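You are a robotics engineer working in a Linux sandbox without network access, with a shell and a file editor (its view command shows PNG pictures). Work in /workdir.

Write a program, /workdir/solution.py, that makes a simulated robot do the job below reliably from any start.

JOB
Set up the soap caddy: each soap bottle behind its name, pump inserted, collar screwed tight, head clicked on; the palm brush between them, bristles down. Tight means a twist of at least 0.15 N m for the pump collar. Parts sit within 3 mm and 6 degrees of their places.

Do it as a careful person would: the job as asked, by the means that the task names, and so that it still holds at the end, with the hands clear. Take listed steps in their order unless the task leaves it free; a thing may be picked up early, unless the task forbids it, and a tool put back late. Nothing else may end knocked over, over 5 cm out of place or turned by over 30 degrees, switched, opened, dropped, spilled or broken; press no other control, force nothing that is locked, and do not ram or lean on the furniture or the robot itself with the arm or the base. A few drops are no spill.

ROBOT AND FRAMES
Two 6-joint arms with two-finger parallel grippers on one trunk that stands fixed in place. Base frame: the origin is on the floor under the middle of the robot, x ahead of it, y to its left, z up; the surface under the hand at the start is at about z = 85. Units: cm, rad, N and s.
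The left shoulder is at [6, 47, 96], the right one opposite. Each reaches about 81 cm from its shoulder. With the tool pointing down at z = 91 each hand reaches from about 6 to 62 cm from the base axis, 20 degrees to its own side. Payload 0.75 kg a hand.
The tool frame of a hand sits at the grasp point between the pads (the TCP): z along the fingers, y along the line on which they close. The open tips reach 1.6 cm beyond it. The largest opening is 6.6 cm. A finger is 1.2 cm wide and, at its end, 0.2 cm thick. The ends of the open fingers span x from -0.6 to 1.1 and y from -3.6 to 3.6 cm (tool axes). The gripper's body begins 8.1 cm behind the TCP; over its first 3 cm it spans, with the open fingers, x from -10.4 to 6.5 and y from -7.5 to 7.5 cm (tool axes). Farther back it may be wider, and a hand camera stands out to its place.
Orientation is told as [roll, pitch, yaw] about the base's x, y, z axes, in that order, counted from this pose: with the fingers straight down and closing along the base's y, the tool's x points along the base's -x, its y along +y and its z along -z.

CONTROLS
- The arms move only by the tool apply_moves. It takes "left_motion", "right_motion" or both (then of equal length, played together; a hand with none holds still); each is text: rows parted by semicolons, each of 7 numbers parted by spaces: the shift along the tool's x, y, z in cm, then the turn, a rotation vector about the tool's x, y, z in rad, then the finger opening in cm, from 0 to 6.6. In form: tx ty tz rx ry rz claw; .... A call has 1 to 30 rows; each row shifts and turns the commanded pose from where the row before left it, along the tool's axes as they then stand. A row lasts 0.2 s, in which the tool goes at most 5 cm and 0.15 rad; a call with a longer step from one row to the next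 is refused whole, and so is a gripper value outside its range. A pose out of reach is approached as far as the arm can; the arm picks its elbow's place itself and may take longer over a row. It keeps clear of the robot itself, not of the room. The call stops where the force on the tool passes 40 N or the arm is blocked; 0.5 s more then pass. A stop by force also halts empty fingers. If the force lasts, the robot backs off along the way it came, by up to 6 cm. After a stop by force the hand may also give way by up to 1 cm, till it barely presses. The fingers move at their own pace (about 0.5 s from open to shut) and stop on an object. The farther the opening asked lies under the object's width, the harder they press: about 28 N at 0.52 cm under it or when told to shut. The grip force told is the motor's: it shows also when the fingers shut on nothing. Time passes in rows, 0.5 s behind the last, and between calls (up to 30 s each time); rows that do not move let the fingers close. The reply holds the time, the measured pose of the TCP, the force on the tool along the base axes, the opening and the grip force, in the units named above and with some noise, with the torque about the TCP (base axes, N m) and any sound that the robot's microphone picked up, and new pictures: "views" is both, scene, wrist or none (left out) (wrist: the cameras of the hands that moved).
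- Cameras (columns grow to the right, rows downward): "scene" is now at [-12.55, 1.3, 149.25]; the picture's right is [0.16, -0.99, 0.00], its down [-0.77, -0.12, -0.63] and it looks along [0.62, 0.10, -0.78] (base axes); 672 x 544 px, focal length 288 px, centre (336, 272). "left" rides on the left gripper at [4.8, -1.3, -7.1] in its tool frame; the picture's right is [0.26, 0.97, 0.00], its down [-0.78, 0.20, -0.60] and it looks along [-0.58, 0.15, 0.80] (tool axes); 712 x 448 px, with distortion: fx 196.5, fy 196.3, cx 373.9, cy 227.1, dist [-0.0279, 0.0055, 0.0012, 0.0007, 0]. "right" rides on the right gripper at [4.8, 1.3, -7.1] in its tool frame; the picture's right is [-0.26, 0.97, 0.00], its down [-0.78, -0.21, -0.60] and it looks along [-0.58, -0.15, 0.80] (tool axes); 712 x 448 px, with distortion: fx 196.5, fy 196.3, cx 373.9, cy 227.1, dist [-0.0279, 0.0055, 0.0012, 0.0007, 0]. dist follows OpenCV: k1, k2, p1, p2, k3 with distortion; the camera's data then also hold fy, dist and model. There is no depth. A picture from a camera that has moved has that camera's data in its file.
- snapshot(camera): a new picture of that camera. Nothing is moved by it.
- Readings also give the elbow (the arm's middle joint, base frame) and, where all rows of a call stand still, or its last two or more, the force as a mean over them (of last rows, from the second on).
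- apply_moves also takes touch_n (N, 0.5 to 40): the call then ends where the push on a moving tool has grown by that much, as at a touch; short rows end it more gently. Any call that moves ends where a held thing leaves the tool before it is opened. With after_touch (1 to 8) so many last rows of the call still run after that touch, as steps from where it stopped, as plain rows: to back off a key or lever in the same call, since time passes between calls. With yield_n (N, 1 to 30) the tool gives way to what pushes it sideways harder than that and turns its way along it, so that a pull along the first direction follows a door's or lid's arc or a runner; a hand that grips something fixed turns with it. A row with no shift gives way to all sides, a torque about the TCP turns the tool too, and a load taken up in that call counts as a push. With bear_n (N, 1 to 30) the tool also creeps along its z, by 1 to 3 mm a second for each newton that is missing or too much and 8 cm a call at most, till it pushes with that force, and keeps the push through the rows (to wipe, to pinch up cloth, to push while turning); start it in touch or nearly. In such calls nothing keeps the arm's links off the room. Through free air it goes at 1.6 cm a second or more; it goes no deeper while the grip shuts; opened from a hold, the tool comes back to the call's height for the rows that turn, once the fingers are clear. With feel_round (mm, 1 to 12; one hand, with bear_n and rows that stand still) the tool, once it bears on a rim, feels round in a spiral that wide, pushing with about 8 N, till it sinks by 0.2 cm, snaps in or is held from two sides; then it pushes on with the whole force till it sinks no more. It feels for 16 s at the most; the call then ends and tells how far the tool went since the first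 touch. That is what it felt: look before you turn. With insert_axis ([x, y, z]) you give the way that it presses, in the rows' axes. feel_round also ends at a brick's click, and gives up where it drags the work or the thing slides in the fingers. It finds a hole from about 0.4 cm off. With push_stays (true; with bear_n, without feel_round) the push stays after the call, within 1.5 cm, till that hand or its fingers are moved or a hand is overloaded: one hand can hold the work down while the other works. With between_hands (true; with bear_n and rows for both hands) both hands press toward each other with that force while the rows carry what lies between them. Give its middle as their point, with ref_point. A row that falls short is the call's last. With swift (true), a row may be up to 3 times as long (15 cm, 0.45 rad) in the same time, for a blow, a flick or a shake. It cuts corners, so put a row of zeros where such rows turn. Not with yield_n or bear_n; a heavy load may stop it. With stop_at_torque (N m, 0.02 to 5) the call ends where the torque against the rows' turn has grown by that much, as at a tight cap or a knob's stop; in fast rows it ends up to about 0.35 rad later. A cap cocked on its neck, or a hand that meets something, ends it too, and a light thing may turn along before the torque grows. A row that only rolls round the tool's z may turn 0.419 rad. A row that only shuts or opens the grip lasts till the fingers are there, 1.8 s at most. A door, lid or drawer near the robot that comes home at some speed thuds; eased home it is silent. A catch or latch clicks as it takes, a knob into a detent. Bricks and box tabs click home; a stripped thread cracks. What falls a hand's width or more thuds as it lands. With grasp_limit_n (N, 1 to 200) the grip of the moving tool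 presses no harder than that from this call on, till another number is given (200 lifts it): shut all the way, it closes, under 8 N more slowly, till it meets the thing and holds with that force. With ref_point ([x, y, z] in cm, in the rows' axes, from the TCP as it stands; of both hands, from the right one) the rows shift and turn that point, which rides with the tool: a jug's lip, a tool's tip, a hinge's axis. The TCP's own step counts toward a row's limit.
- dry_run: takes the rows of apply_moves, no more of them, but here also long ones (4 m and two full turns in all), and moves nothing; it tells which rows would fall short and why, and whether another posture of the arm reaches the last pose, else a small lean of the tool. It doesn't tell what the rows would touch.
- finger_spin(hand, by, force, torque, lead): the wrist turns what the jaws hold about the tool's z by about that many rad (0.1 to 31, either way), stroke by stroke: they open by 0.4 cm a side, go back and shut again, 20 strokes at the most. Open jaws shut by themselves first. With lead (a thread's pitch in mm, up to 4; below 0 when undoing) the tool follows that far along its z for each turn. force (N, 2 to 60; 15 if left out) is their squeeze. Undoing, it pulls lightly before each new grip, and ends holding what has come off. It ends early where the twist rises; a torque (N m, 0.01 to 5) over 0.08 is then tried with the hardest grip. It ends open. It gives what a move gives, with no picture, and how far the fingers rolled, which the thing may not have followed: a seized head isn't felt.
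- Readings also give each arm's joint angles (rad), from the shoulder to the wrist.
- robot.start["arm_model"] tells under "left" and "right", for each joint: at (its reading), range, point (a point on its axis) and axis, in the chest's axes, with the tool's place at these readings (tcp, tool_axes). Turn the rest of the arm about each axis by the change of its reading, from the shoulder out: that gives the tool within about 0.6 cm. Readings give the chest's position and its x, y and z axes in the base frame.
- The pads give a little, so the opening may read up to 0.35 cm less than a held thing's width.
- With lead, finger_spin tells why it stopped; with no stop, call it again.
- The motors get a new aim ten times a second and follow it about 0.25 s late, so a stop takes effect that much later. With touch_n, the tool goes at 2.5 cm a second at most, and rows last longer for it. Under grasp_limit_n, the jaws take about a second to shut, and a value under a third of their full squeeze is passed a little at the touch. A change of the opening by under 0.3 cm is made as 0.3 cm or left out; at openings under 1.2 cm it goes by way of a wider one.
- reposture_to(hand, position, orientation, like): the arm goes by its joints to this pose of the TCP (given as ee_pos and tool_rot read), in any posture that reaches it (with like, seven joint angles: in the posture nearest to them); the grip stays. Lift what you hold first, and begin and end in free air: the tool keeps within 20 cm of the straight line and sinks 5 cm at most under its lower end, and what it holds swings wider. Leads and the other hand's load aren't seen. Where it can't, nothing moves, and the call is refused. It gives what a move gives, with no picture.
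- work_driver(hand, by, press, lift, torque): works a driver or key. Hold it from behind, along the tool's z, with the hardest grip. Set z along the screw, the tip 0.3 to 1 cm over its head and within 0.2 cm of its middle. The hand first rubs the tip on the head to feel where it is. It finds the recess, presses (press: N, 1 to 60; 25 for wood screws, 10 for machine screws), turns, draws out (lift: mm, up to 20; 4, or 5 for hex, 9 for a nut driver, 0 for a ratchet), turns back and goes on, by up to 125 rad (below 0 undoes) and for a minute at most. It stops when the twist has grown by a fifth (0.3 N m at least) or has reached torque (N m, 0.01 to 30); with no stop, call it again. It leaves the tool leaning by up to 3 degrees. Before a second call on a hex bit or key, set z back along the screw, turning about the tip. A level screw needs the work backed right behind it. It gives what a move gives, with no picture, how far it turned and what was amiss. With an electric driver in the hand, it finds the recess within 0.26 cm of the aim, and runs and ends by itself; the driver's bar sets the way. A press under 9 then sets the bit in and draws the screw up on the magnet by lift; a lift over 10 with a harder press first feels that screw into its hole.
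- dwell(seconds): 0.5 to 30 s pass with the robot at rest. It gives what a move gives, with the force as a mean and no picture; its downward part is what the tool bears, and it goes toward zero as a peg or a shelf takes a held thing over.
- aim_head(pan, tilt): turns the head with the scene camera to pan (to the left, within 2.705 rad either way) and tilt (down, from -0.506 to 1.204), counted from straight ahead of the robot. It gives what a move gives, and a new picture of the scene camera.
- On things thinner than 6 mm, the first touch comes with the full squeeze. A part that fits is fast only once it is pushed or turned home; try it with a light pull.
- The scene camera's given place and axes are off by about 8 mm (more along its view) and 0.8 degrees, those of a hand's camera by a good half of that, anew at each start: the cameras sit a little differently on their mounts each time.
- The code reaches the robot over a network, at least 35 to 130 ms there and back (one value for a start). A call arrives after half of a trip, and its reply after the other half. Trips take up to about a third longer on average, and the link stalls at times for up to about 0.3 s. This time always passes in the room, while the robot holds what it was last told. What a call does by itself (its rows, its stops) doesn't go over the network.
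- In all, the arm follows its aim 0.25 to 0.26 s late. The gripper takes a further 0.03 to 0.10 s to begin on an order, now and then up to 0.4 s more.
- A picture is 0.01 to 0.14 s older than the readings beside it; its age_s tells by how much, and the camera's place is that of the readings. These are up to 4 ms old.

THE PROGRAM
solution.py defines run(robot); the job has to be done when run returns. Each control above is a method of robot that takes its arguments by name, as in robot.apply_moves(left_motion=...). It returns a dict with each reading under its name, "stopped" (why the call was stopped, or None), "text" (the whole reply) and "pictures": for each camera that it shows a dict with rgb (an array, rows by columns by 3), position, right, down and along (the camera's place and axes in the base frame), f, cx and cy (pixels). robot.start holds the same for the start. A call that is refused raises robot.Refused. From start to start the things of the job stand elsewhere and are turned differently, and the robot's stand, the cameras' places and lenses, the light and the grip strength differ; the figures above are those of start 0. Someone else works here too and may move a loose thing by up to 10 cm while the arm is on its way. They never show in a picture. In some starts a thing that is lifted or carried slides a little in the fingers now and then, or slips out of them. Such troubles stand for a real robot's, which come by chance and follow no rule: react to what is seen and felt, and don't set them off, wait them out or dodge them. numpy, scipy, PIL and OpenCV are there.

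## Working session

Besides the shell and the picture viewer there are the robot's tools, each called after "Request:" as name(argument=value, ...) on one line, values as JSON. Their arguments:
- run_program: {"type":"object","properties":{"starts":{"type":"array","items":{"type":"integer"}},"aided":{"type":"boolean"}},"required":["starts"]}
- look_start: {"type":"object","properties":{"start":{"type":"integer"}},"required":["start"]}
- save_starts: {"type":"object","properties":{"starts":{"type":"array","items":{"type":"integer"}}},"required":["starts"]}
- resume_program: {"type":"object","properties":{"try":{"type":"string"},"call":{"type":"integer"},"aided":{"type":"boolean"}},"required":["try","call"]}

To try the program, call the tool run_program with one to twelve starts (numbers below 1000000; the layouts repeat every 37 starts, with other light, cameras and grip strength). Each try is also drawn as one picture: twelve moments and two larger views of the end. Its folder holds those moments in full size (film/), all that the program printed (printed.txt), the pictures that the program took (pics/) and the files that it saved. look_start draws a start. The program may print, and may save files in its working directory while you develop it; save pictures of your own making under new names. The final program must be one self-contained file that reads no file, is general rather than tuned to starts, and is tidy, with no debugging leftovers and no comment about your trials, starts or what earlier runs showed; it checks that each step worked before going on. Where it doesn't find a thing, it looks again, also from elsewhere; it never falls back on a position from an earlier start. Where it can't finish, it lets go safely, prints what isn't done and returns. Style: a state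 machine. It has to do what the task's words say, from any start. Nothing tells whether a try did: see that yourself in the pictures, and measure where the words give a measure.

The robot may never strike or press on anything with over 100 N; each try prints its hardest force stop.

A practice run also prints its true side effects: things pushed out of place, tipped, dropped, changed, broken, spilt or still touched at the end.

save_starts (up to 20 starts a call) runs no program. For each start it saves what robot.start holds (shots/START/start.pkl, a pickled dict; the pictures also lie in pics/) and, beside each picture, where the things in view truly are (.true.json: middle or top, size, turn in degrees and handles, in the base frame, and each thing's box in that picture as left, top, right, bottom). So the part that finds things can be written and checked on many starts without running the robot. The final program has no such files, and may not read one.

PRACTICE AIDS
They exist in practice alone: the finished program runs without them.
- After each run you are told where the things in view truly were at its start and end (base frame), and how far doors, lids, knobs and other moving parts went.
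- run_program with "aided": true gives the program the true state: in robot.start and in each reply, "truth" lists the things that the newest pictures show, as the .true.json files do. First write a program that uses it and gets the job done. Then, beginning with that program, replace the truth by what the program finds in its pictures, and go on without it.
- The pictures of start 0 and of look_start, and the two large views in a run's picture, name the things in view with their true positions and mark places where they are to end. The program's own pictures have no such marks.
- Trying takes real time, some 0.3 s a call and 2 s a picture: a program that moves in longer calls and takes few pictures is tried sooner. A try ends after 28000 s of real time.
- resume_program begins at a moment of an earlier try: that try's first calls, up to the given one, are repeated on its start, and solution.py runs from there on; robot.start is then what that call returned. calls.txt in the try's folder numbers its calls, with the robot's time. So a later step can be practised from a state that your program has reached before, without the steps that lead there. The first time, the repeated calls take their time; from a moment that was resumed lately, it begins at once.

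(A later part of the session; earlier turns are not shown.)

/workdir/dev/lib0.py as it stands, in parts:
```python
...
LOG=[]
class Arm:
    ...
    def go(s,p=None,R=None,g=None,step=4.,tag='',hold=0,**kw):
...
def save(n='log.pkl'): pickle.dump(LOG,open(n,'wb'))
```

View /workdir/runs/004_start1/film.png

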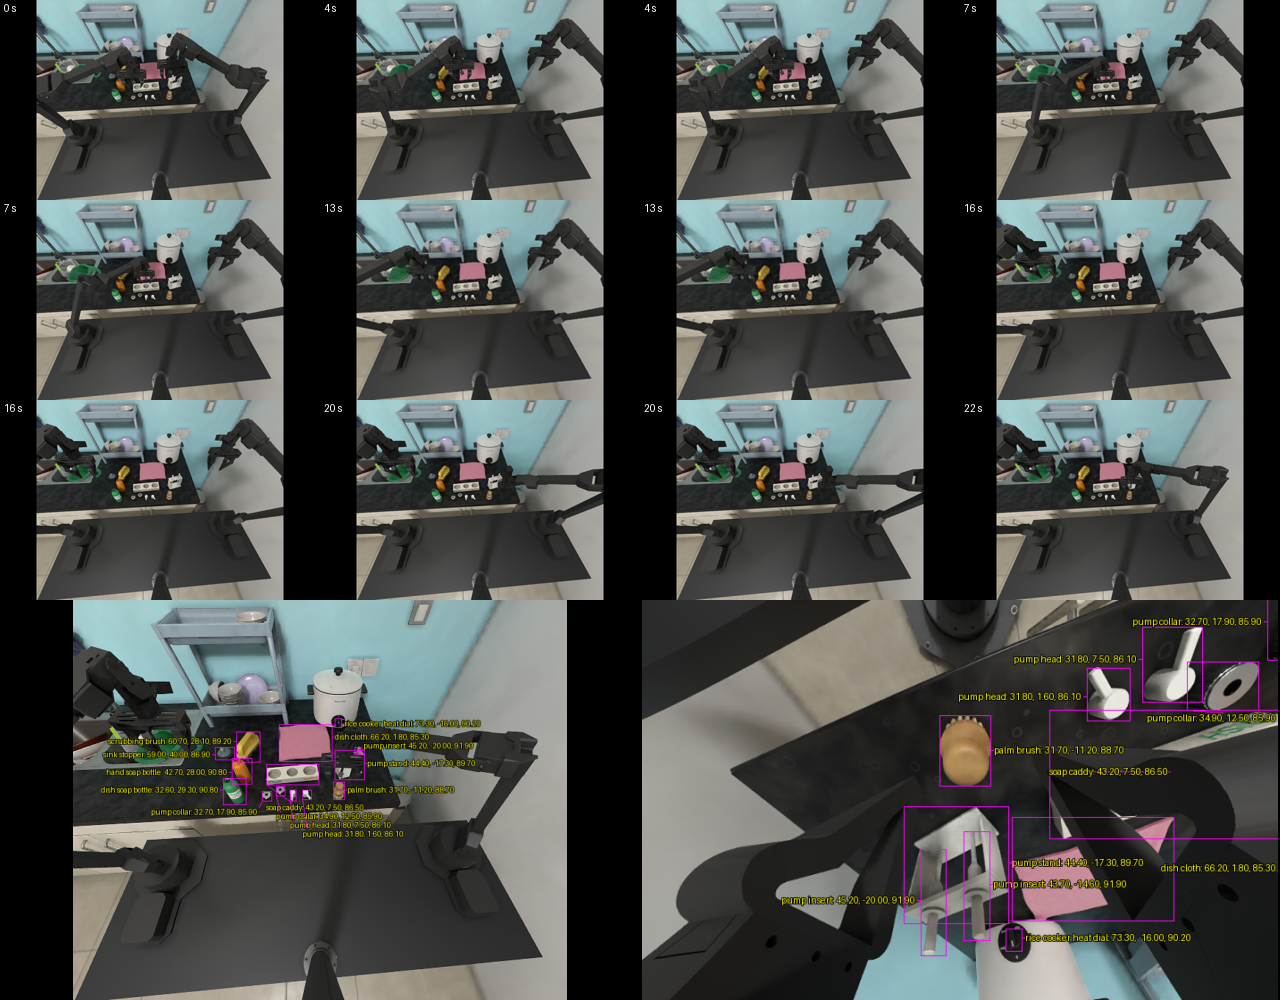

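```bash
cd /workdir; cat > dev/grid.py <<'E'
import sys,cv2,numpy as np,os
# grid.py out cols scale [crop=x0,y0,x1,y1] [rot] files...
out,cols,sc=sys.argv[1],int(sys.argv[2]),float(sys.argv[3]);fs=sys.argv[4:]
crop=None;rot=False;gam=1
while fs[0].startswith(('crop=','rot','gam=')):
    if fs[0].startswith('crop='): crop=list(map(int,fs[0][5:].split(',')))
    elif fs[0].startswith('gam='): gam=float(fs[0][4:])
    else: rot=True
    fs=fs[1:]
ims=[]
for f in fs:
    im=cv2.imread(f)
    if crop: im=im[crop[1]:crop[3],crop[0]:crop[2]]
    if rot and 'scene' not in f: im=im[::-1,::-1]
    if gam!=1: im=(255*(im/255.)**gam).astype(np.uint8)
    im=cv2.resize(im,None,fx=sc,fy=sc,interpolation=cv2.INTER_CUBIC if sc>1 else cv2.INTER_AREA)
    cv2.putText(im,os.path.basename(f)[:-4],(3,14),0,.5,(0,255,255),1)
    ims.append(im)
H=max(i.shape[0] for i in ims);W=max(i.shape[1] for i in ims)
G=np.zeros((H*((len(ims)+cols-1)//cols),W*cols,3),np.uint8)
for k,i in enumerate(ims): G[k//cols*H:k//cols*H+i.shape[0],k%cols*W:k%cols*W+i.shape[1]]=i
cv2.imwrite(out,G)
E
P=runs/004_start1/pics; python3 dev/grid.py dev/g.png 2 1 $P/005_left.png $P/006_left.png $P/008_left.png $P/009_left.png $P/011_left.png $P/013_left.png;  python3 dev/grid.py dev/g2.png 2 1 $P/015_right.png $P/016_right.png $P/017_right.png $P/018_right.png
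```

```text
(no output)
```

View /workdir/dev/g.png

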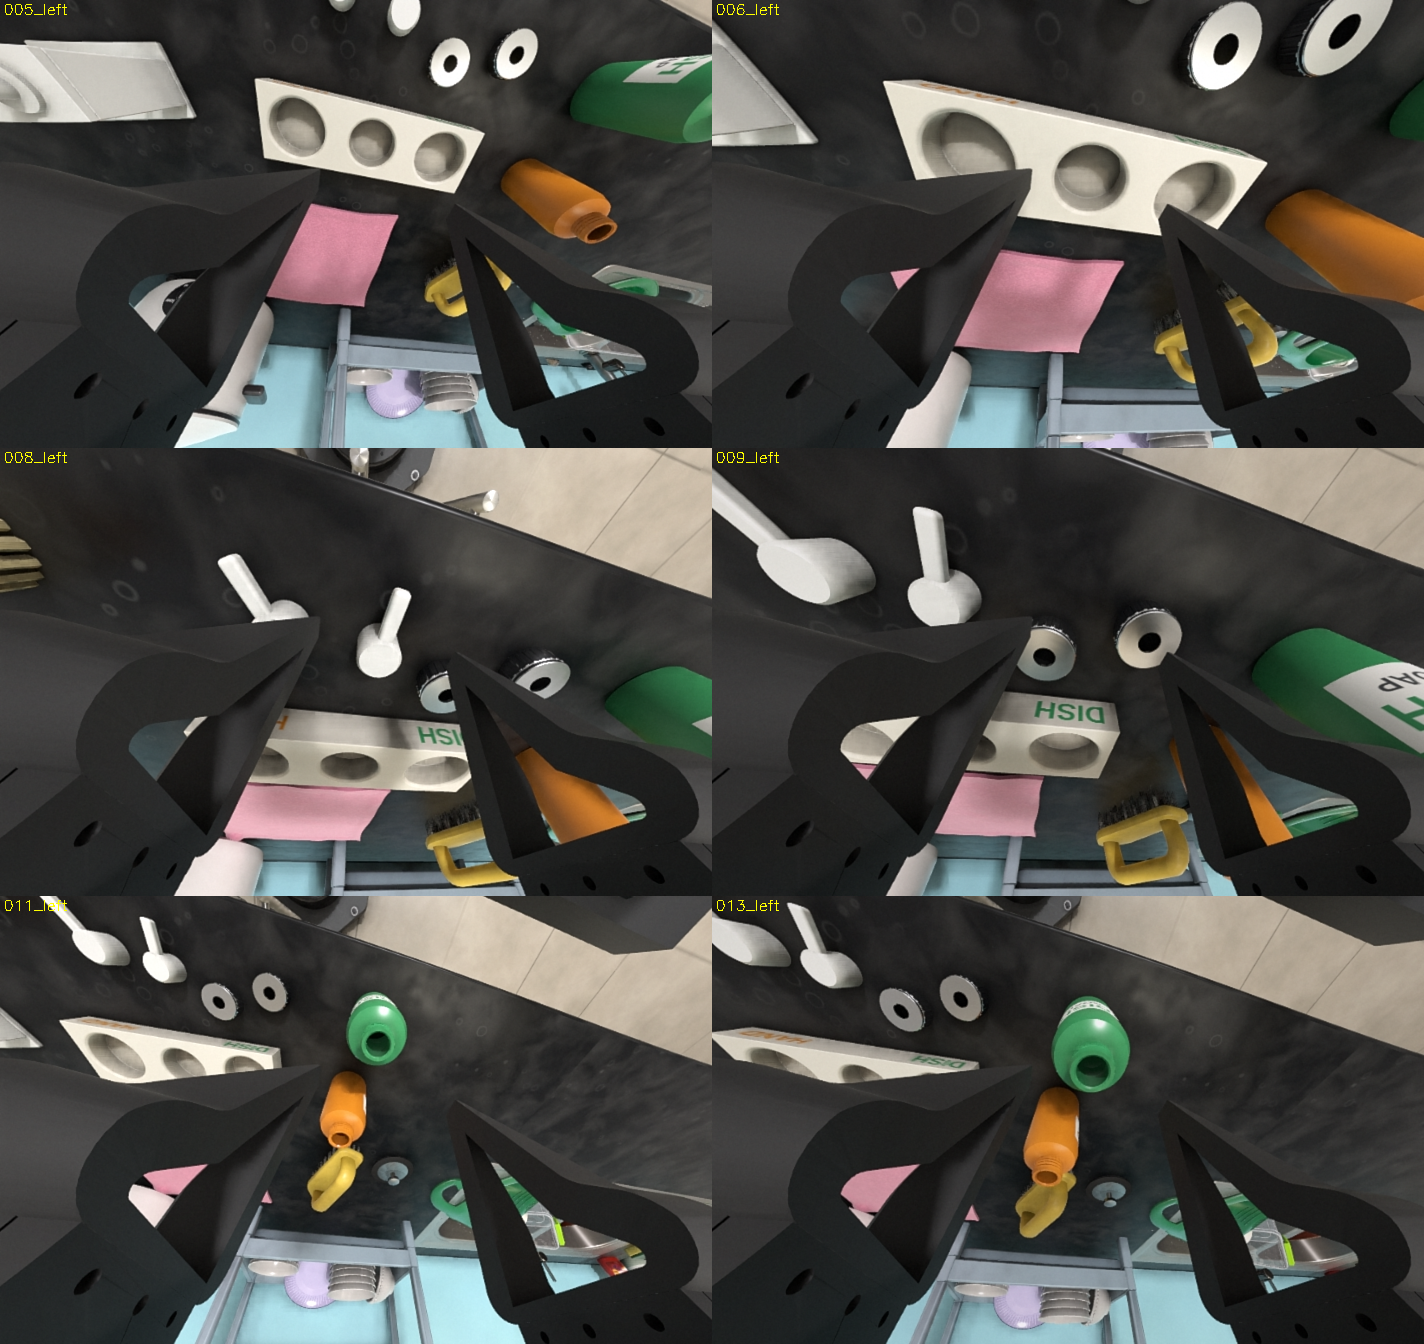

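View /workdir/dev/g2.png

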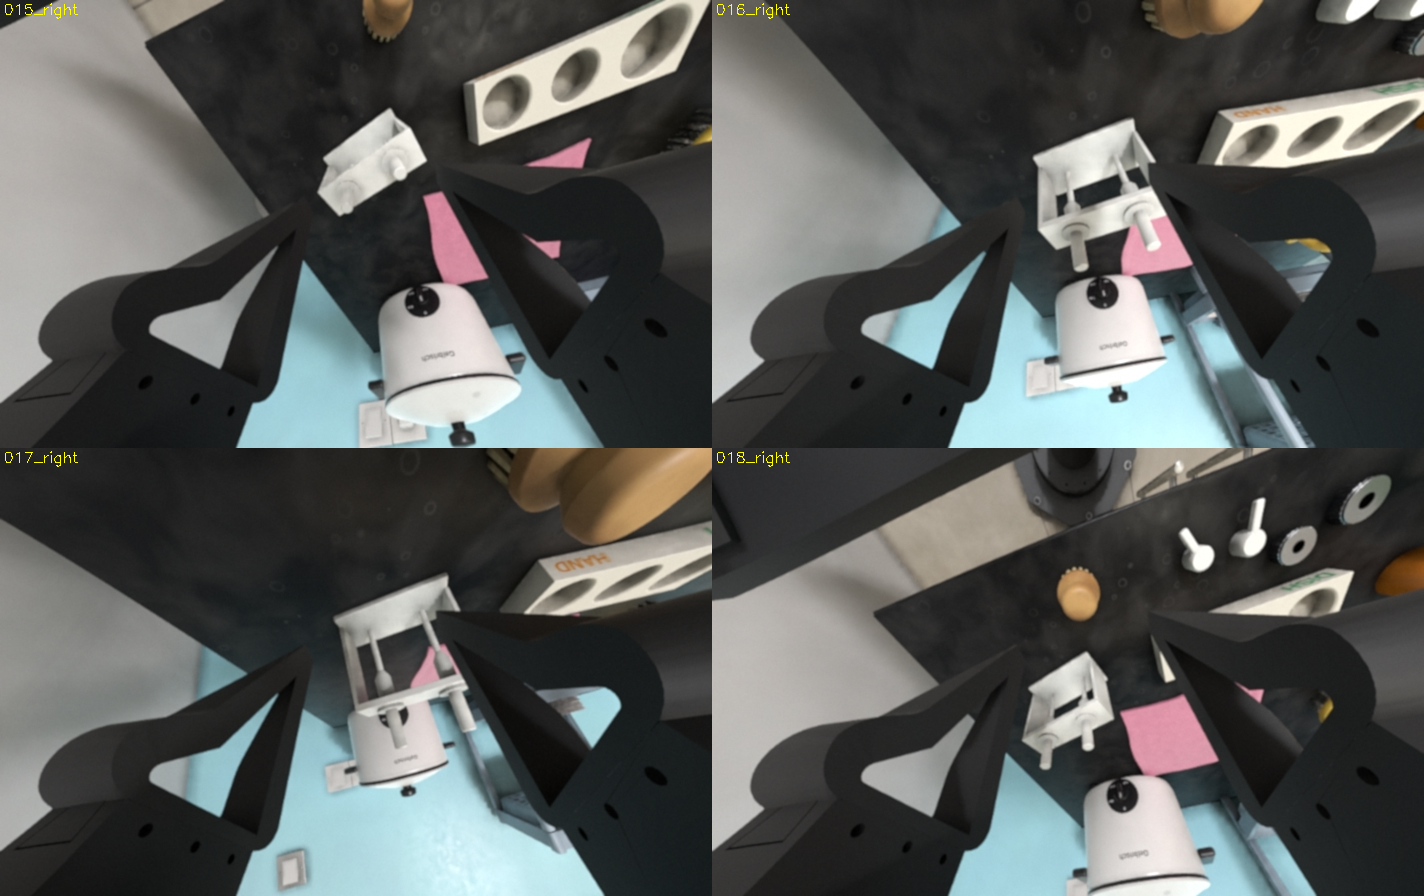

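```bash
cd /workdir; cat > dev/cam.py <<'E'
import numpy as np,cv2,pickle,json
from scipy.spatial.transform import Rotation as Rot
from scipy.optimize import least_squares
np.set_printoptions(precision=3,suppress=True,linewidth=160)
R0=np.diag([-1.,1,-1])
def rpy(r=0,p=0,y=0): return Rot.from_euler('xyz',[r,p,y]).as_matrix()@R0
class Cam:
    def __init__(s,d):
        s.p=np.array(d['position'],float);R=np.array([d['right'],d['down'],d['along']],float).T
        s.R=Rot.from_matrix(R).as_matrix()
        s.K=np.array([[d['f'],0,d['cx']],[0,d.get('fy',d['f']),d['cy']],[0,0,1.]]);s.D=np.array(d.get('dist',[0]*5),float);s.rgb=d.get('rgb')
    def proj(s,P,p=None,R=None):
        p=s.p if p is None else p;R=s.R if R is None else R
        q=(np.asarray(P,float).reshape(-1,3)-p)@R
        return cv2.projectPoints(q,np.zeros(3),np.zeros(3),s.K,s.D)[0].reshape(-1,2)
    def ray(s,uv):
        n=cv2.undistortPoints(np.asarray(uv,float).reshape(-1,1,2),s.K,s.D).reshape(-1,2)
        return np.c_[n,np.ones(len(n))]@s.R.T
    def plane(s,uv,z):
        r=s.ray(uv);return s.p+r*((z-s.p[2])/r[:,2])[:,None]
def circ(c,r,z,n=48):
    a=np.linspace(0,2*np.pi,n,endpoint=False);return np.c_[c[0]+r*np.cos(a),c[1]+r*np.sin(a),np.full(n,z)]
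E
cat > dev/t1.py <<'E'
import sys;sys.path.insert(0,'dev')
from cam import *
L=pickle.load(open('runs/004_start1/log.pkl','rb'))
ims=[]
for tag,h,p,R,rep in L:
    if tag in('caddy','caddy2','stand','bottle'):
        c=Cam(rep['pictures'][h]);im=c.rgb.copy()
        print(tag,rep['pictures'][h]['f'],[(t['name'],t.get('box')) for t in rep['truth']][:3])
        Rt=rpy(*rep[h+'_tool_rot']);print(Rt.T@(c.p-rep[h+'_ee_pos']),(Rt.T@c.R).T)
        for t in rep['truth']:
            if 'size' not in t: continue
            a=np.radians(t['yaw']);Rz=Rot.from_euler('z',a).as_matrix()
            if t['name'] in('soap caddy','pump stand'):
                P=np.array([[1,1,1],[1,-1,1],[-1,-1,1],[-1,1,1]])*np.array(t['size'])/2@Rz.T+t['centre']
            else: P=circ(t['centre'],t['size'][0]/2,t['foot_top_z'][1])
            cv2.polylines(im,[np.int32(c.proj(P)*16)],True,(255,0,0),1,cv2.LINE_AA,4)
        ims.append(im)
cv2.imwrite('dev/g.png',np.vstack([np.hstack(ims[:2]),np.hstack(ims[2:])])[...,::-1])
E
python3 dev/t1.py
```

```text
caddy 196.5 [('soap caddy', None), ('dish soap bottle', None), ('pump insert', None)]
[ 4.835 -1.216 -7.199] [[ 0.255  0.967 -0.001]
 [-0.776  0.205 -0.597]
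 [-0.577  0.153  0.803]]
caddy2 196.5 [('soap caddy', None), ('dish soap bottle', None), ('pump insert', None)]
[ 4.829 -1.25  -7.174] [[ 0.257  0.966 -0.   ]
 [-0.776  0.206 -0.596]
 [-0.576  0.153  0.803]]
bottle 196.5 [('soap caddy', None), ('dish soap bottle', None), ('pump insert', None)]
[ 4.808 -1.242 -7.178] [[ 0.258  0.966  0.001]
 [-0.775  0.208 -0.596]
 [-0.576  0.152  0.803]]
stand 196.5 [('soap caddy', None), ('dish soap bottle', None), ('pump insert', None)]
[ 4.781  1.32  -7.151] [[-0.255  0.967 -0.001]
 [-0.775 -0.205 -0.597]
 [-0.578 -0.152  0.802]]/workdir/dev/t1.py:16: RuntimeWarning: invalid value encountered in cast
  cv2.polylines(im,[np.int32(c.proj(P)*16)],True,(255,0,0),1,cv2.LINE_AA,4)
```

View /workdir/dev/g.png

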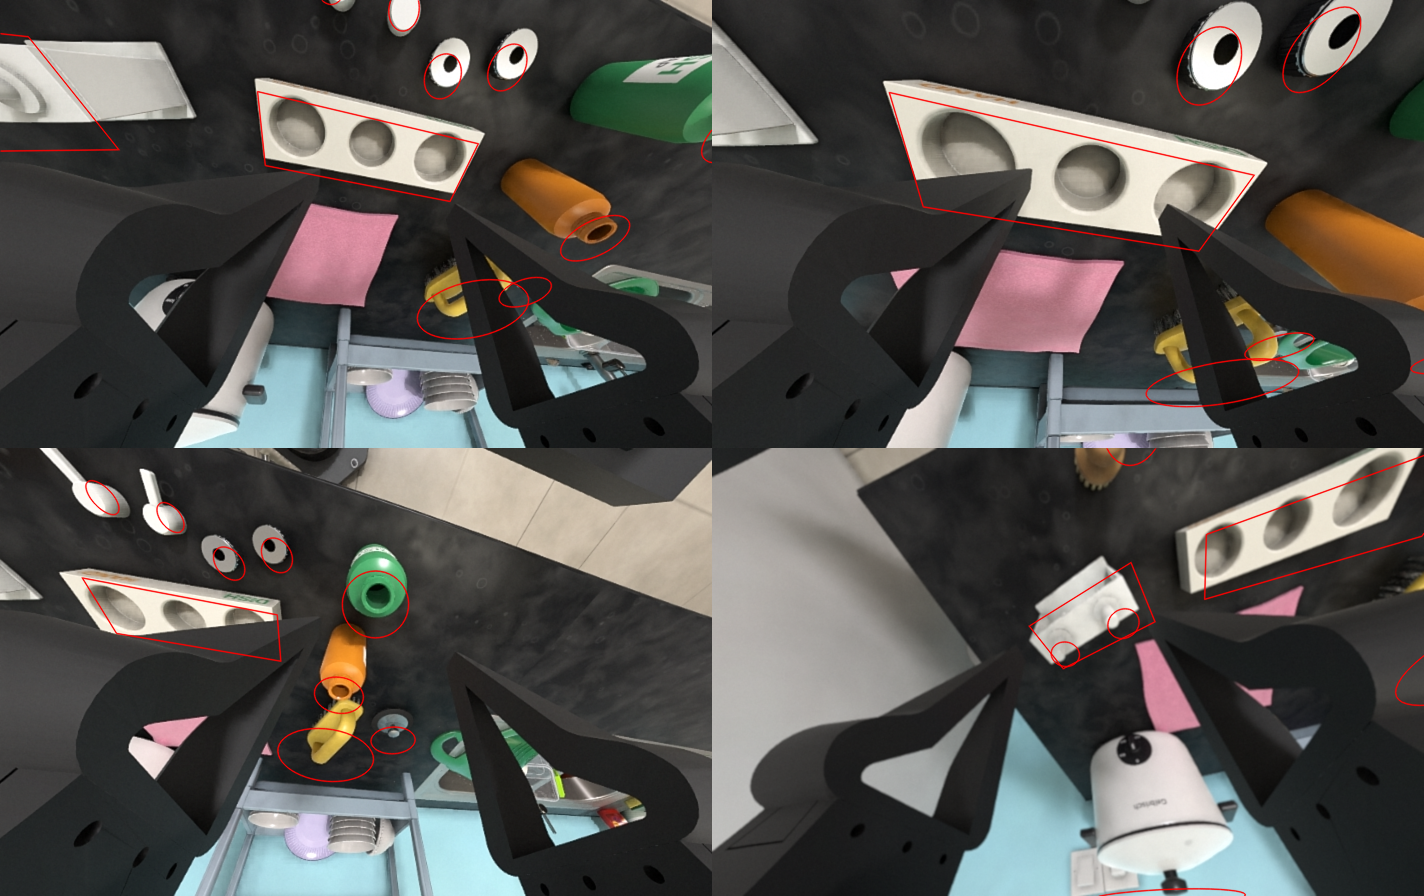

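```bash
cd /workdir; cat > dev/t2.py <<'E'
import sys;sys.path.insert(0,'dev')
from cam import *
L=pickle.load(open('runs/004_start1/log.pkl','rb'))
rep=[l for l in L if l[0]=='caddy'][0][4]
c=Cam(rep['pictures']['left'])
Rz=Rot.from_euler('z',-87,degrees=True).as_matrix();C=np.array([43.2,7.5,88])
P=np.array([[1,1,0],[1,-1,0],[-1,-1,0],[-1,1,0]])*[11,3.5,0]@Rz.T+C
print(c.proj(P))
uv=np.array([[263.3,157.5],[255.3,81],[484,133],[457,193]])
f=lambda x:(c.proj(P,c.p+x[:3],Rot.from_rotvec(x[3:]).as_matrix()@c.R)-uv).ravel()
r=least_squares(f,np.zeros(6));print(r.x,r.fun)
c.p=c.p+r.x[:3];c.R=Rot.from_rotvec(r.x[3:]).as_matrix()@c.R
xs,ys=np.meshgrid(np.arange(-12,12,.02),np.arange(4.5,-4.5,-.02))
W=np.stack([xs,ys,0*xs],-1).reshape(-1,3)@Rz.T+C
m=c.proj(W).reshape(*xs.shape,2).astype(np.float32)
im=cv2.remap(c.rgb,m[...,0],m[...,1],cv2.INTER_CUBIC)
for x in range(-12,13): cv2.line(im,(int((x+12)*50),215),(int((x+12)*50),235),(255,0,0))
for y in range(-4,5):
    for x in (-7.5,0,7.5): cv2.line(im,(int((x+12)*50)-10,int((4.5-y)*50)),(int((x+12)*50)+10,int((4.5-y)*50)),(255,0,0))
cv2.imwrite('dev/g.png',im[...,::-1])
E
python3 dev/t2.py
cat > dev/reach.py <<'E'
import json,numpy as np
S={'L':np.array([6,47]),'R':np.array([6,-47])}
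for s in range(37):
    T={}
    for c in ['scene','left','right']:
        for t in json.load(open(f'shots/{s}/pics/000_{c}.true.json'))['things']: T[(t['name'],tuple(t['centre']))]=t
    g=lambda n:sorted([np.array(k[1][:2]) for k in T if n in k[0]],key=lambda p:-p[1])
    c=[t for t in T.values() if t['name']=='soap caddy'][0];a=np.radians(c['yaw']);u=np.array([np.cos(a),np.sin(a)]);u*=np.sign(u[1]);C=np.array(c['centre'][:2])
    f=lambda p:'%2.0f/%2.0f'%tuple(np.linalg.norm(p-S[h]) for h in 'LR')
    print('%2d'%s,'holes',f(C+7.3*u),f(C),f(C-7.3*u),'| bot',*map(f,g('bottle')),'| ins',*map(f,g('insert')),'| col',*map(f,g('collar')),'| head',*map(f,g('head')),'| br',*map(f,g('palm')))
E
python3 dev/reach.py
```

```text
[[264.823 165.076]
 [257.101  91.101]
 [477.84  143.262]
 [449.503 200.946]]
[ 1.493  0.136 -0.12  -0.004  0.024 -0.015] [ 0.646  1.206  0.164 -0.84   0.504 -1.111 -1.526  1.097]
 0 holes 63/68 68/63 74/59 | bot 52/81 42/75 | ins 81/51 87/49 | col 57/75 59/56 | head 53/60 72/43 | br 94/62
 1 holes 49/72 54/66 60/60 | bot 32/81 41/83 | ins 72/50 78/48 | col 39/70 45/66 | head 47/60 52/55 | br 64/44
 2 holes 57/64 64/58 70/54 | bot 44/89 47/74 | ins 76/37 81/33 | col 42/71 51/59 | head 60/46 66/42 | br 85/49
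 3 holes 54/75 58/69 63/64 | bot 45/98 46/87 | ins 78/59 83/56 | col 42/72 47/67 | head 54/59 62/51 | br 79/47
 4 holes 60/65 65/59 70/53 | bot 41/71 53/72 | ins 82/46 86/42 | col 46/65 54/53 | head 62/50 67/43 | br 90/31
 5 holes 57/76 62/71 67/65 | bot 35/87 48/87 | ins 78/56 82/53 | col 41/73 52/65 | head 49/72 65/53 | br 76/41
 6 holes 54/80 59/74 64/69 | bot 42/93 47/85 | ins 71/64 76/61 | col 37/80 48/72 | head 50/65 60/54 | br 70/53
 7 holes 51/70 56/64 62/58 | bot 36/82 45/82 | ins 72/50 77/46 | col 39/72 46/66 | head 53/58 60/48 | br 81/55
 8 holes 50/76 55/69 60/63 | bot 39/100 43/85 | ins 67/51 72/48 | col 38/78 40/70 | head 49/65 55/55 | br 64/46
 9 holes 61/67 66/61 72/57 | bot 43/89 49/73 | ins 81/53 86/52 | col 49/63 57/60 | head 60/53 72/46 | br 84/36
10 holes 56/70 61/65 67/59 | bot 35/76 50/76 | ins 76/46 81/43 | col 42/75 50/60 | head 59/51 65/44 | br 90/49
11 holes 56/66 62/60 67/54 | bot 38/86 51/75 | ins 80/48 85/47 | col 42/71 48/61 | head 58/52 64/44 | br 72/39
12 holes 52/76 55/69 59/62 | bot 34/89 40/82 | ins 64/46 70/44 | col 39/72 46/62 | head 54/56 59/52 | br 79/58
13 holes 55/76 59/70 64/64 | bot 38/88 50/85 | ins 76/60 79/56 | col 46/74 46/67 | head 56/60 66/51 | br 71/44
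14 holes 65/76 69/70 74/65 | bot 48/93 56/82 | ins 76/52 81/51 | col 53/72 52/66 | head 63/60 70/58 | br 99/71
15 holes 48/74 54/69 60/64 | bot 34/94 37/87 | ins 71/56 75/52 | col 34/76 40/69 | head 47/63 53/56 | br 67/45
16 holes 59/75 62/68 66/62 | bot 35/97 51/82 | ins 81/59 84/55 | col 41/84 44/71 | head 53/60 62/55 | br 73/51
17 holes 51/83 55/77 58/70 | bot 33/95 44/91 | ins 70/59 74/55 | col 35/82 46/70 | head 55/61 59/55 | br 67/47
18 holes 54/82 58/76 63/71 | bot 44/97 52/92 | ins 75/59 79/55 | col 41/86 48/75 | head 53/67 62/59 | br 70/51
19 holes 52/74 57/68 62/62 | bot 35/94 38/78 | ins 65/46 70/44 | col 47/69 45/62 | head 53/55 59/53 | br 83/48
20 holes 49/76 53/70 58/63 | bot 30/97 28/86 | ins 67/55 72/53 | col 38/81 44/70 | head 41/66 47/61 | br 58/51
21 holes 60/72 64/65 68/59 | bot 43/87 41/75 | ins 83/54 88/52 | col 49/77 51/62 | head 57/55 64/52 | br 76/45
22 holes 45/82 50/76 55/71 | bot 28/95 39/91 | ins 69/61 72/56 | col 32/80 39/74 | head 44/65 50/61 | br 68/47
23 holes 51/73 57/68 63/63 | bot 36/90 39/79 | ins 65/47 71/43 | col 45/83 47/66 | head 52/58 56/51 | br 80/37
24 holes 56/69 60/63 64/56 | bot 33/83 42/78 | ins 80/51 86/50 | col 43/67 48/62 | head 54/55 63/46 | br 76/42
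25 holes 52/70 58/65 64/59 | bot 34/85 47/81 | ins 73/44 79/41 | col 47/65 53/59 | head 56/52 61/49 | br 76/34
26 holes 61/70 65/64 70/58 | bot 41/83 53/76 | ins 86/48 91/48 | col 52/63 58/56 | head 72/48 78/54 | br 80/37
27 holes 59/66 64/60 69/54 | bot 37/82 43/71 | ins 78/47 83/43 | col 49/61 55/54 | head 60/49 66/44 | br 74/40
28 holes 61/74 66/69 72/65 | bot 48/92 53/85 | ins 85/57 89/53 | col 49/72 56/63 | head 61/59 68/57 | br 80/46
29 holes 55/66 61/61 68/56 | bot 33/84 48/77 | ins 80/52 85/49 | col 39/69 50/59 | head 55/52 63/46 | br 82/41
30 holes 49/79 53/73 58/67 | bot 34/93 38/85 | ins 65/60 69/57 | col 37/73 42/68 | head 49/66 63/52 | br 74/46
31 holes 51/77 55/71 60/65 | bot 35/94 41/87 | ins 67/52 72/50 | col 37/76 41/69 | head 45/64 53/59 | br 64/45
32 holes 54/68 60/62 66/57 | bot 34/76 45/76 | ins 77/49 82/45 | col 40/69 45/62 | head 56/52 62/47 | br 68/42
33 holes 57/63 62/57 68/51 | bot 30/85 47/73 | ins 78/44 82/41 | col 45/63 52/56 | head 62/47 67/43 | br 85/51
34 holes 49/74 54/68 60/63 | bot 34/97 37/87 | ins 67/52 72/49 | col 36/74 41/67 | head 49/61 57/49 | br 77/64
35 holes 48/80 52/74 56/67 | bot 29/105 40/93 | ins 64/61 68/56 | col 35/76 43/72 | head 44/64 49/58 | br 57/55
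36 holes 57/64 63/60 70/55 | bot 43/80 50/74 | ins 82/43 87/41 | col 45/66 52/55 | head 59/50 72/39 | br 85/30
```

View /workdir/dev/g.png

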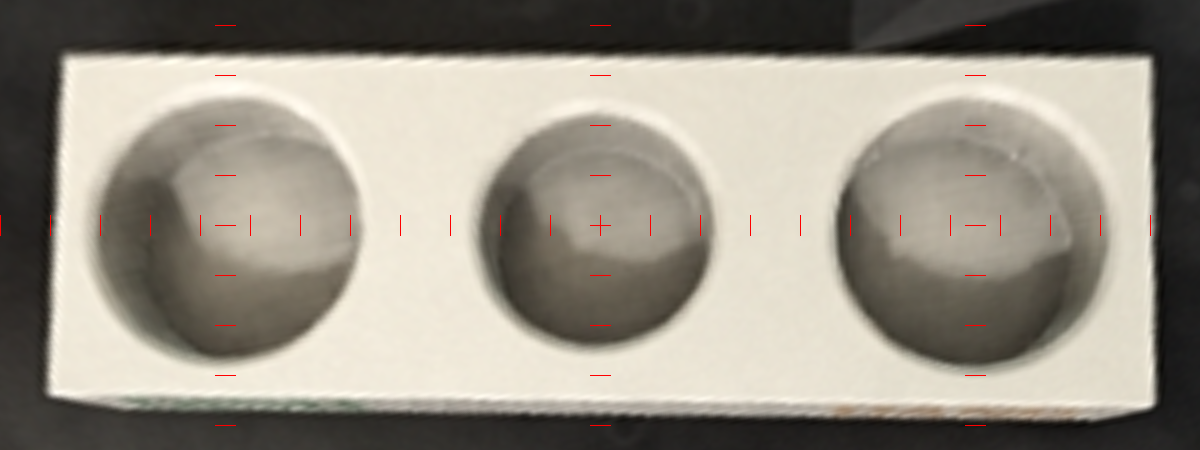

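```bash
cd /workdir; cat > dev/kin.py <<'E'
import numpy as np
from scipy.spatial.transform import Rotation as Rot
R0=np.diag([-1.,1,-1])
def rv(v): return Rot.from_rotvec(v).as_matrix()
def lean(az,tilt,roll=0): return rv([0,0,az])@rv([0,-tilt,0])@R0@rv([0,0,roll])
J=[0,1,3,4,5,6]
class Kin:
    def __init__(s,start,h):
        m=start['arm_model'][h];c=np.array(start['chest position']);A=Rot.from_matrix(np.array(start['chest axes']).T).as_matrix()
        s.at=np.array(m['at'])[J];s.lim=np.array(m['range'])[J]
        s.pt=np.array(m['point'])[J]@A.T+c;ax=np.array(m['axis'])[J]@A.T;s.ax=ax/np.linalg.norm(ax,axis=1)[:,None]
        s.p=A@m['tcp']+c;s.R=A@Rot.from_matrix(np.array(m['tool_axes']).T).as_matrix()
    def chain(s,q):
        R=np.eye(3);t=np.zeros(3);P=[];A=[]
        for k in range(6):
            P.append(R@s.pt[k]+t);A.append(R@s.ax[k])
            Q=rv(s.ax[k]*(q[k]-s.at[k]));t=t+R@(s.pt[k]-Q@s.pt[k]);R=R@Q
        return R@s.p+t,R@s.R,np.array(P),np.array(A)
    def fk(s,q): return s.chain(q)[:2]
    def ik(s,p,R,q):
        q=np.array(q,float)
        for i in range(60):
            a,B,P,A=s.chain(q);e=np.r_[p-a,20*Rot.from_matrix(R@B.T).as_rotvec()]
            if np.abs(e).max()<1e-4:break
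            Jm=np.vstack([np.cross(A,a-P).T,20*A.T]);d=np.linalg.solve(Jm.T@Jm+.05*np.eye(6),Jm.T@e)
            q=np.clip(q+d/max(1,np.abs(d).max()/.3),s.lim[:,0],s.lim[:,1])
        return q,np.linalg.norm(e)
E
cat dev/lib0.py dev/kin.py > solution.py; cat >> solution.py <<'E'
def run(robot):
    L=Arm(robot,'left');R=Arm(robot,'right')
    C=np.array([t for t in robot.start['truth'] if t['name']=='soap caddy'][0]['centre'])
    R.go([30,-42,116],rpy());L.go([30,42,116],rpy())
    rng=np.random.default_rng(3)
    for A,sg in((L,1),(R,-1)):
        K=Kin(robot.start,A.h);q=np.array(A.rep[A.h+'_joint angles'])[J]
        n=0
        while n<30:
            p=np.array([rng.uniform(22,50),C[1]+rng.uniform(-14,14)+sg*6,rng.uniform(101,110)])
            az0=np.arctan2(p[1]-47*sg,p[0]-6)
            Rt=lean(az0+rng.uniform(-.6,.6),rng.uniform(0,1.2),rng.choice([0,0,0,1,-1])*rng.uniform(0,1.6))
            box=np.array([[x,y,-8.1] for x in(-10.4,6.5) for y in(-7.5,7.5)])@Rt.T+p
            if box[:,2].min()<99: continue
            cp=p+Rt@[4.8,-1.3*sg,-7.1];al=Rt@[-.58,.15*sg,.8];dn=Rt@[-.78,.2*sg,-.6];rt=np.cross(dn,al)
            d=C-cp
            if d@al<5 or abs(d@rt/(d@al))>.6 or not -.9<d@dn/(d@al)<-.3: continue
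            q2,e=K.ik(p,Rt,q)
            if e>.01 or q2[2]<.4 or abs(q2[3])>1.3 or abs(q2[4])<.2: continue
            q=q2;n+=1
            A.go(p,Rt,views='wrist',tag='cal',hold=2)
        A.go([30,42*sg,116],rpy(),views='scene')
    LOG.append(robot.start)
    save()
E
```

```text
(no output)
```

Request:
run_program(starts=[1,11], aided=true)

```text
start 1: the program ran to its end; ended at 158 s after 64 calls; force stops 0; side effects: none; picture: runs/005_start1/film.png
truly, at the start (base frame, cm): soap caddy middle [43.2, 7.5, 86.5], turned -87.0 degrees; dish soap bottle middle [32.6, 29.3, 90.8], turned -65.0 degrees; pump insert middle [43.7, -14.6, 91.9], turned -74.0 degrees; hand soap bottle middle [42.7, 28.0, 90.8], turned 165.0 degrees; pump insert middle [45.2, -20.0, 91.9], turned -74.0 degrees; palm brush middle [31.7, -11.2, 88.7], turned -87.0 degrees; pump collar middle [34.9, 12.5, 85.9], turned 97.0 degrees; pump head middle [31.8, 7.5, 86.1], turned -93.0 degrees; pump collar middle [32.7, 17.9, 85.9], turned -94.0 degrees; pump head middle [31.8, 1.6, 86.1], turned -60.0 degrees; pump stand middle [44.4, -17.3, 89.7], turned -74.0 degrees; scrubbing brush middle [60.7, 28.1, 89.2], turned -20.0 degrees
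truly, at the end (base frame, cm): soap caddy middle [43.2, 7.5, 86.5], turned -87.0 degrees; dish soap bottle middle [32.6, 29.3, 90.8], turned -65.0 degrees; pump insert middle [43.7, -14.6, 91.9], turned -74.0 degrees; hand soap bottle middle [42.7, 28.0, 90.8], turned 165.0 degrees; pump insert middle [45.2, -20.0, 91.9], turned -74.0 degrees; palm brush middle [31.7, -11.2, 88.7], turned -87.0 degrees; pump collar middle [34.9, 12.5, 85.9], turned 97.0 degrees; pump head middle [31.8, 7.5, 86.1], turned -93.0 degrees; pump collar middle [32.7, 17.9, 85.9], turned -94.0 degrees; pump head middle [31.8, 1.6, 86.1], turned -60.0 degrees; pump stand middle [44.4, -17.3, 89.7], turned -74.0 degrees; sink stopper middle [59.0, 40.0, 86.9], turned -90.0 degrees; scrubbing brush middle [60.7, 28.1, 89.2], turned -20.0 degrees
truly, parts that move: rice cooker heat dial turns from 210 (shut) to 0 (open) degrees: 210 at the start, 210 to 210 on the way, 210 at the end
 cmd [ 37.26  -3.21 106.3 ] err [ 0.11 -0.63 -0.06] rot [-0.3 -0.1 -0.5] F [-2.2, -3.1, -1.4] gap 6.59 0.0 stop None t 114.6
cal right cmd [ 27.34  -3.94 101.69] err [-0.06 -0.16 -0.25] rot [-0.5 -0.5 -0.1] F [1.2, 2.5, 1.3] gap 6.59 0.1 stop None t 116.2
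cal right cmd [ 30.58  -7.37 108.98] err [-0.47 -0.1  -0.07] rot [-0.3 -0.1  0.5] F [-1.1, -3.0, -1.7] gap 6.59 0.0 stop None t 119.6
cal right cmd [ 25.71 -10.07 105.34] err [-0.2   0.18  0.04] rot [ 0.1 -0.2  0.2] F [0.1, 1.7, 0.4] gap 6.59 0.1 stop None t 124.0
cal right cmd [ 33.93   0.16 103.74] err [ 0.07 -0.34  0.04] rot [-0.1  0.6 -0.6] F [-2.6, -3.4, -0.1] gap 6.59 0.1 stop None t 126.3
cal right cmd [ 29.3   -3.32 101.69] err [-0.23  0.33 -0.52] rot [-0.8  0.1  0.6] F [2.1, 3.1, 0.7] gap 6.59 0.0 stop None t 128.7
cal right cmd [ 29.11   8.99 101.07] err [ 0.1  -0.28  0.17] rot [-0.5 -0.3  0. ] F [-2.0, -7.0, -2.8] gap 6.59 0.0 stop None t 130.7
cal right cmd [ 24.6   -8.23 109.66] err [-0.43  0.11 -0.09] rot [-0.2  0.3  0.2] F [0.7, 3.7, 0.0] gap 6.59 0.1 stop None t 132.9
cal right cmd [ 38.27   0.26 101.01] err [-0.32  0.04  0.06] rot [-0.   0.1  0.2] F [-2.5, -2.3, -0.1] gap 6.59 0.1 stop None t 134.8
cal right cmd [ 26.1  -11.43 107.84] err [ 0.31  0.42 -0.11] rot [0.2 0.1 0.1] F [1.4, 1.8, 0.1] gap 6.59 0.0 stop None t 136.8
cal right cmd [ 28.87   0.15 102.58] err [ 0.03 -0.17 -0.32] rot [-0.1 -0.3 -0.1] F [1.0, -3.0, -0.2] gap 6.59 0.0 stop None t 138.8
cal right cmd [ 42.81 -10.94 108.05] err [-0.38 -0.01  0.24] rot [ 0.1  0.3 -0.3] F [-3.2, -1.8, -1.8] gap 6.59 0.0 stop None t 140.8
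cal right cmd [ 32.21  -6.97 103.33] err [ 0.4   0.15 -0.52] rot [-0.5  0.4 -0.6] F [3.3, 2.9, 0.7] gap 6.59 0.1 stop None t 143.0
cal right cmd [ 41.22  -7.57 105.12] err [-0.16 -0.27  0.09] rot [-0.2  0.3 -0. ] F [-2.7, -3.0, -2.1] gap 6.59 0.1 stop None t 145.7
cal right cmd [ 36.13  -2.33 108.97] err [-0.04 -0.27  0.01] rot [-0.1  0.4  0.1] F [-2.4, -3.6, -3.0] gap 6.59 0.1 stop None t 148.3
cal right cmd [ 30.27   8.   109.82] err [ 0.21 -0.28 -0.06] rot [-0.6  0.2 -0.5] F [-1.8, -4.7, -2.5] gap 6.59 0.0 stop None t 151.5
cal right cmd [ 32.5    4.57 102.85] err [ 0.12  0.23 -0.93] rot [-0.8  0.3 -0.3] F [2.0, 3.0, 0.4] gap 6.59 0.0 stop None t 153.0
cal right cmd [ 32.49   2.97 101.33] err [ 0.17  0.11 -0.66] rot [-0.8  0.4 -0.1] F [1.3, 3.7, -0.4] gap 6.59 0.0 stop None t 154.8
 right cmd [ 30. -42. 116.] err [-0.62 -0.27 -0.46] rot [ 0.8  0.4 -0.1] F [-2.0, 0.2, -3.1] gap 6.59 0.0 stop None t 157.8

start 11: the program ran to its end; ended at 160 s after 64 calls; force stops 0; side effects: none; picture: runs/005_start11/film.png
truly, at the start (base frame, cm): soap caddy middle [44.3, -1.3, 86.5], turned -92.0 degrees; dish soap bottle middle [40.3, 31.8, 90.8], turned 50.0 degrees; pump insert middle [46.5, -21.5, 91.9], turned -68.0 degrees; hand soap bottle middle [46.2, 15.9, 90.8], turned -69.0 degrees; pump insert middle [48.5, -26.7, 91.9], turned -68.0 degrees; palm brush middle [33.0, -19.5, 88.7], turned 24.0 degrees; pump collar middle [32.8, 7.6, 85.9], turned -87.0 degrees; pump head middle [34.4, -3.6, 86.1], turned -100.0 degrees; pump collar middle [35.7, 17.7, 85.9], turned 137.0 degrees; pump head middle [32.2, -11.2, 86.1], turned -68.0 degrees; pump stand middle [47.5, -24.1, 89.7], turned -68.0 degrees; scrubbing brush middle [60.7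, 23.1, 89.2], turned -20.0 degrees
truly, at the end (base frame, cm): soap caddy middle [44.3, -1.3, 86.5], turned -92.0 degrees; dish soap bottle middle [40.3, 31.8, 90.8], turned 50.0 degrees; pump insert middle [46.5, -21.5, 91.9], turned -68.0 degrees; hand soap bottle middle [46.2, 15.9, 90.8], turned -69.0 degrees; pump insert middle [48.5, -26.7, 91.9], turned -68.0 degrees; palm brush middle [33.0, -19.5, 88.7], turned 24.0 degrees; pump collar middle [32.8, 7.6, 85.9], turned -87.0 degrees; pump head middle [34.4, -3.6, 86.1], turned -100.0 degrees; pump collar middle [35.7, 17.7, 85.9], turned 137.0 degrees; pump head middle [32.2, -11.2, 86.1], turned -68.0 degrees; pump stand middle [47.5, -24.1, 89.7], turned -68.0 degrees; sink stopper middle [59.0, 35.0, 86.9], turned -90.0 degrees; scrubbing brush middle [60.7, 23.1, 89.2], turned -20.0 degrees
truly, parts that move: rice cooker heat dial turns from 210 (shut) to 0 (open) degrees: 210 at the start, 210 to 210 on the way, 210 at the end
ght cmd [ 28.87 -18.88 105.56] err [-0.13  0.17  0.  ] rot [0.2 0.2 0. ] F [2.0, 1.0, 1.2] gap 6.61 0.0 stop None t 117.4
cal right cmd [ 41.15  -4.67 106.59] err [-0.06  0.08 -0.07] rot [-0.5  0.   0. ] F [-3.1, -2.9, -2.8] gap 6.61 0.1 stop None t 119.7
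cal right cmd [ 37.26 -12.01 106.3 ] err [ 0.19  0.18 -0.43] rot [-0.8  0.3 -0.1] F [2.3, 3.2, 0.6] gap 6.61 0.0 stop None t 122.0
cal right cmd [ 29.8  -14.49 109.84] err [ 0.02 -0.19 -0.35] rot [-0.6  0.5 -0.6] F [-1.1, -0.5, -1.2] gap 6.61 0.0 stop None t 125.5
cal right cmd [ 43.86  -4.82 107.15] err [-0.22  0.1  -0.09] rot [-0.5  0.5 -0.2] F [-4.2, -3.0, -2.9] gap 6.61 0.1 stop None t 127.5
cal right cmd [ 27.34 -12.74 101.69] err [ 0.24  0.08 -0.16] rot [-0.6 -0.4 -0.1] F [1.9, 3.3, -0.2] gap 6.61 0.2 stop None t 131.3
cal right cmd [ 43.64  -7.72 104.4 ] err [-0.17 -0.16 -0.34] rot [-0.4  0.5 -0.2] F [-5.1, -4.9, -1.6] gap 6.61 0.2 stop None t 133.5
cal right cmd [ 36.02   0.69 106.8 ] err [-0.11  0.11 -0.61] rot [-1.1  0.3 -0. ] F [-1.1, -3.7, -2.4] gap 6.61 0.0 stop None t 135.8
cal right cmd [ 25.71 -18.87 105.34] err [-0.17  0.07 -0.01] rot [-0.1 -0.2 -0.1] F [1.3, 2.5, 0.9] gap 6.61 0.0 stop None t 138.4
cal right cmd [ 33.93  -8.64 103.74] err [-0.16 -0.44 -0.22] rot [-0.5  0.1 -0.6] F [-1.5, -2.7, -1.5] gap 6.61 0.0 stop None t 140.8
cal right cmd [ 41.66  -5.03 101.73] err [-0.17  0.06 -0.1 ] rot [-0.6 -0.1  0.2] F [-3.5, -3.8, -1.5] gap 6.61 0.1 stop None t 144.3
cal right cmd [ 42.55  -4.39 103.98] err [ 0.07  0.28 -1.1 ] rot [-1.2  0.7 -0.1] F [2.9, 3.4, 0.6] gap 6.61 0.1 stop None t 145.9
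cal right cmd [ 29.3  -12.12 101.69] err [-0.21  0.13 -0.45] rot [-0.4  0.4 -0. ] F [1.9, 3.2, 0.3] gap 6.61 0.1 stop None t 147.7
cal right cmd [ 24.6  -17.03 109.66] err [-0.18  0.22  0.12] rot [-0.4 -0.4  0.1] F [1.5, 1.8, 1.4] gap 6.61 0.0 stop None t 149.8
cal right cmd [ 38.27  -8.54 101.01] err [-0.52 -0.19 -0.35] rot [-0.3  0.2 -0.4] F [-2.7, -2.0, -0.5] gap 6.61 0.1 stop None t 151.8
cal right cmd [ 26.1  -20.23 107.84] err [-0.11  0.13 -0.12] rot [ 0.2 -0.4 -0. ] F [1.4, 2.4, 0.8] gap 6.61 0.0 stop None t 153.9
cal right cmd [ 28.87  -8.65 102.58] err [-0.   -0.51 -0.07] rot [-0.5 -0.2 -0.2] F [-1.2, -2.5, 0.2] gap 6.61 0.1 stop None t 155.9
cal right cmd [ 42.81 -19.74 108.05] err [-0.08 -0.33 -0.37] rot [-0.2  0.3 -0.3] F [-3.1, -1.7, -1.5] gap 6.61 0.0 stop None t 158.0
 right cmd [ 30. -42. 116.] err [-0.04  0.46 -0.42] rot [0.6 0.8 0.2] F [0.0, -0.2, -0.9] gap 6.61 0.0 stop None t 160.0
```

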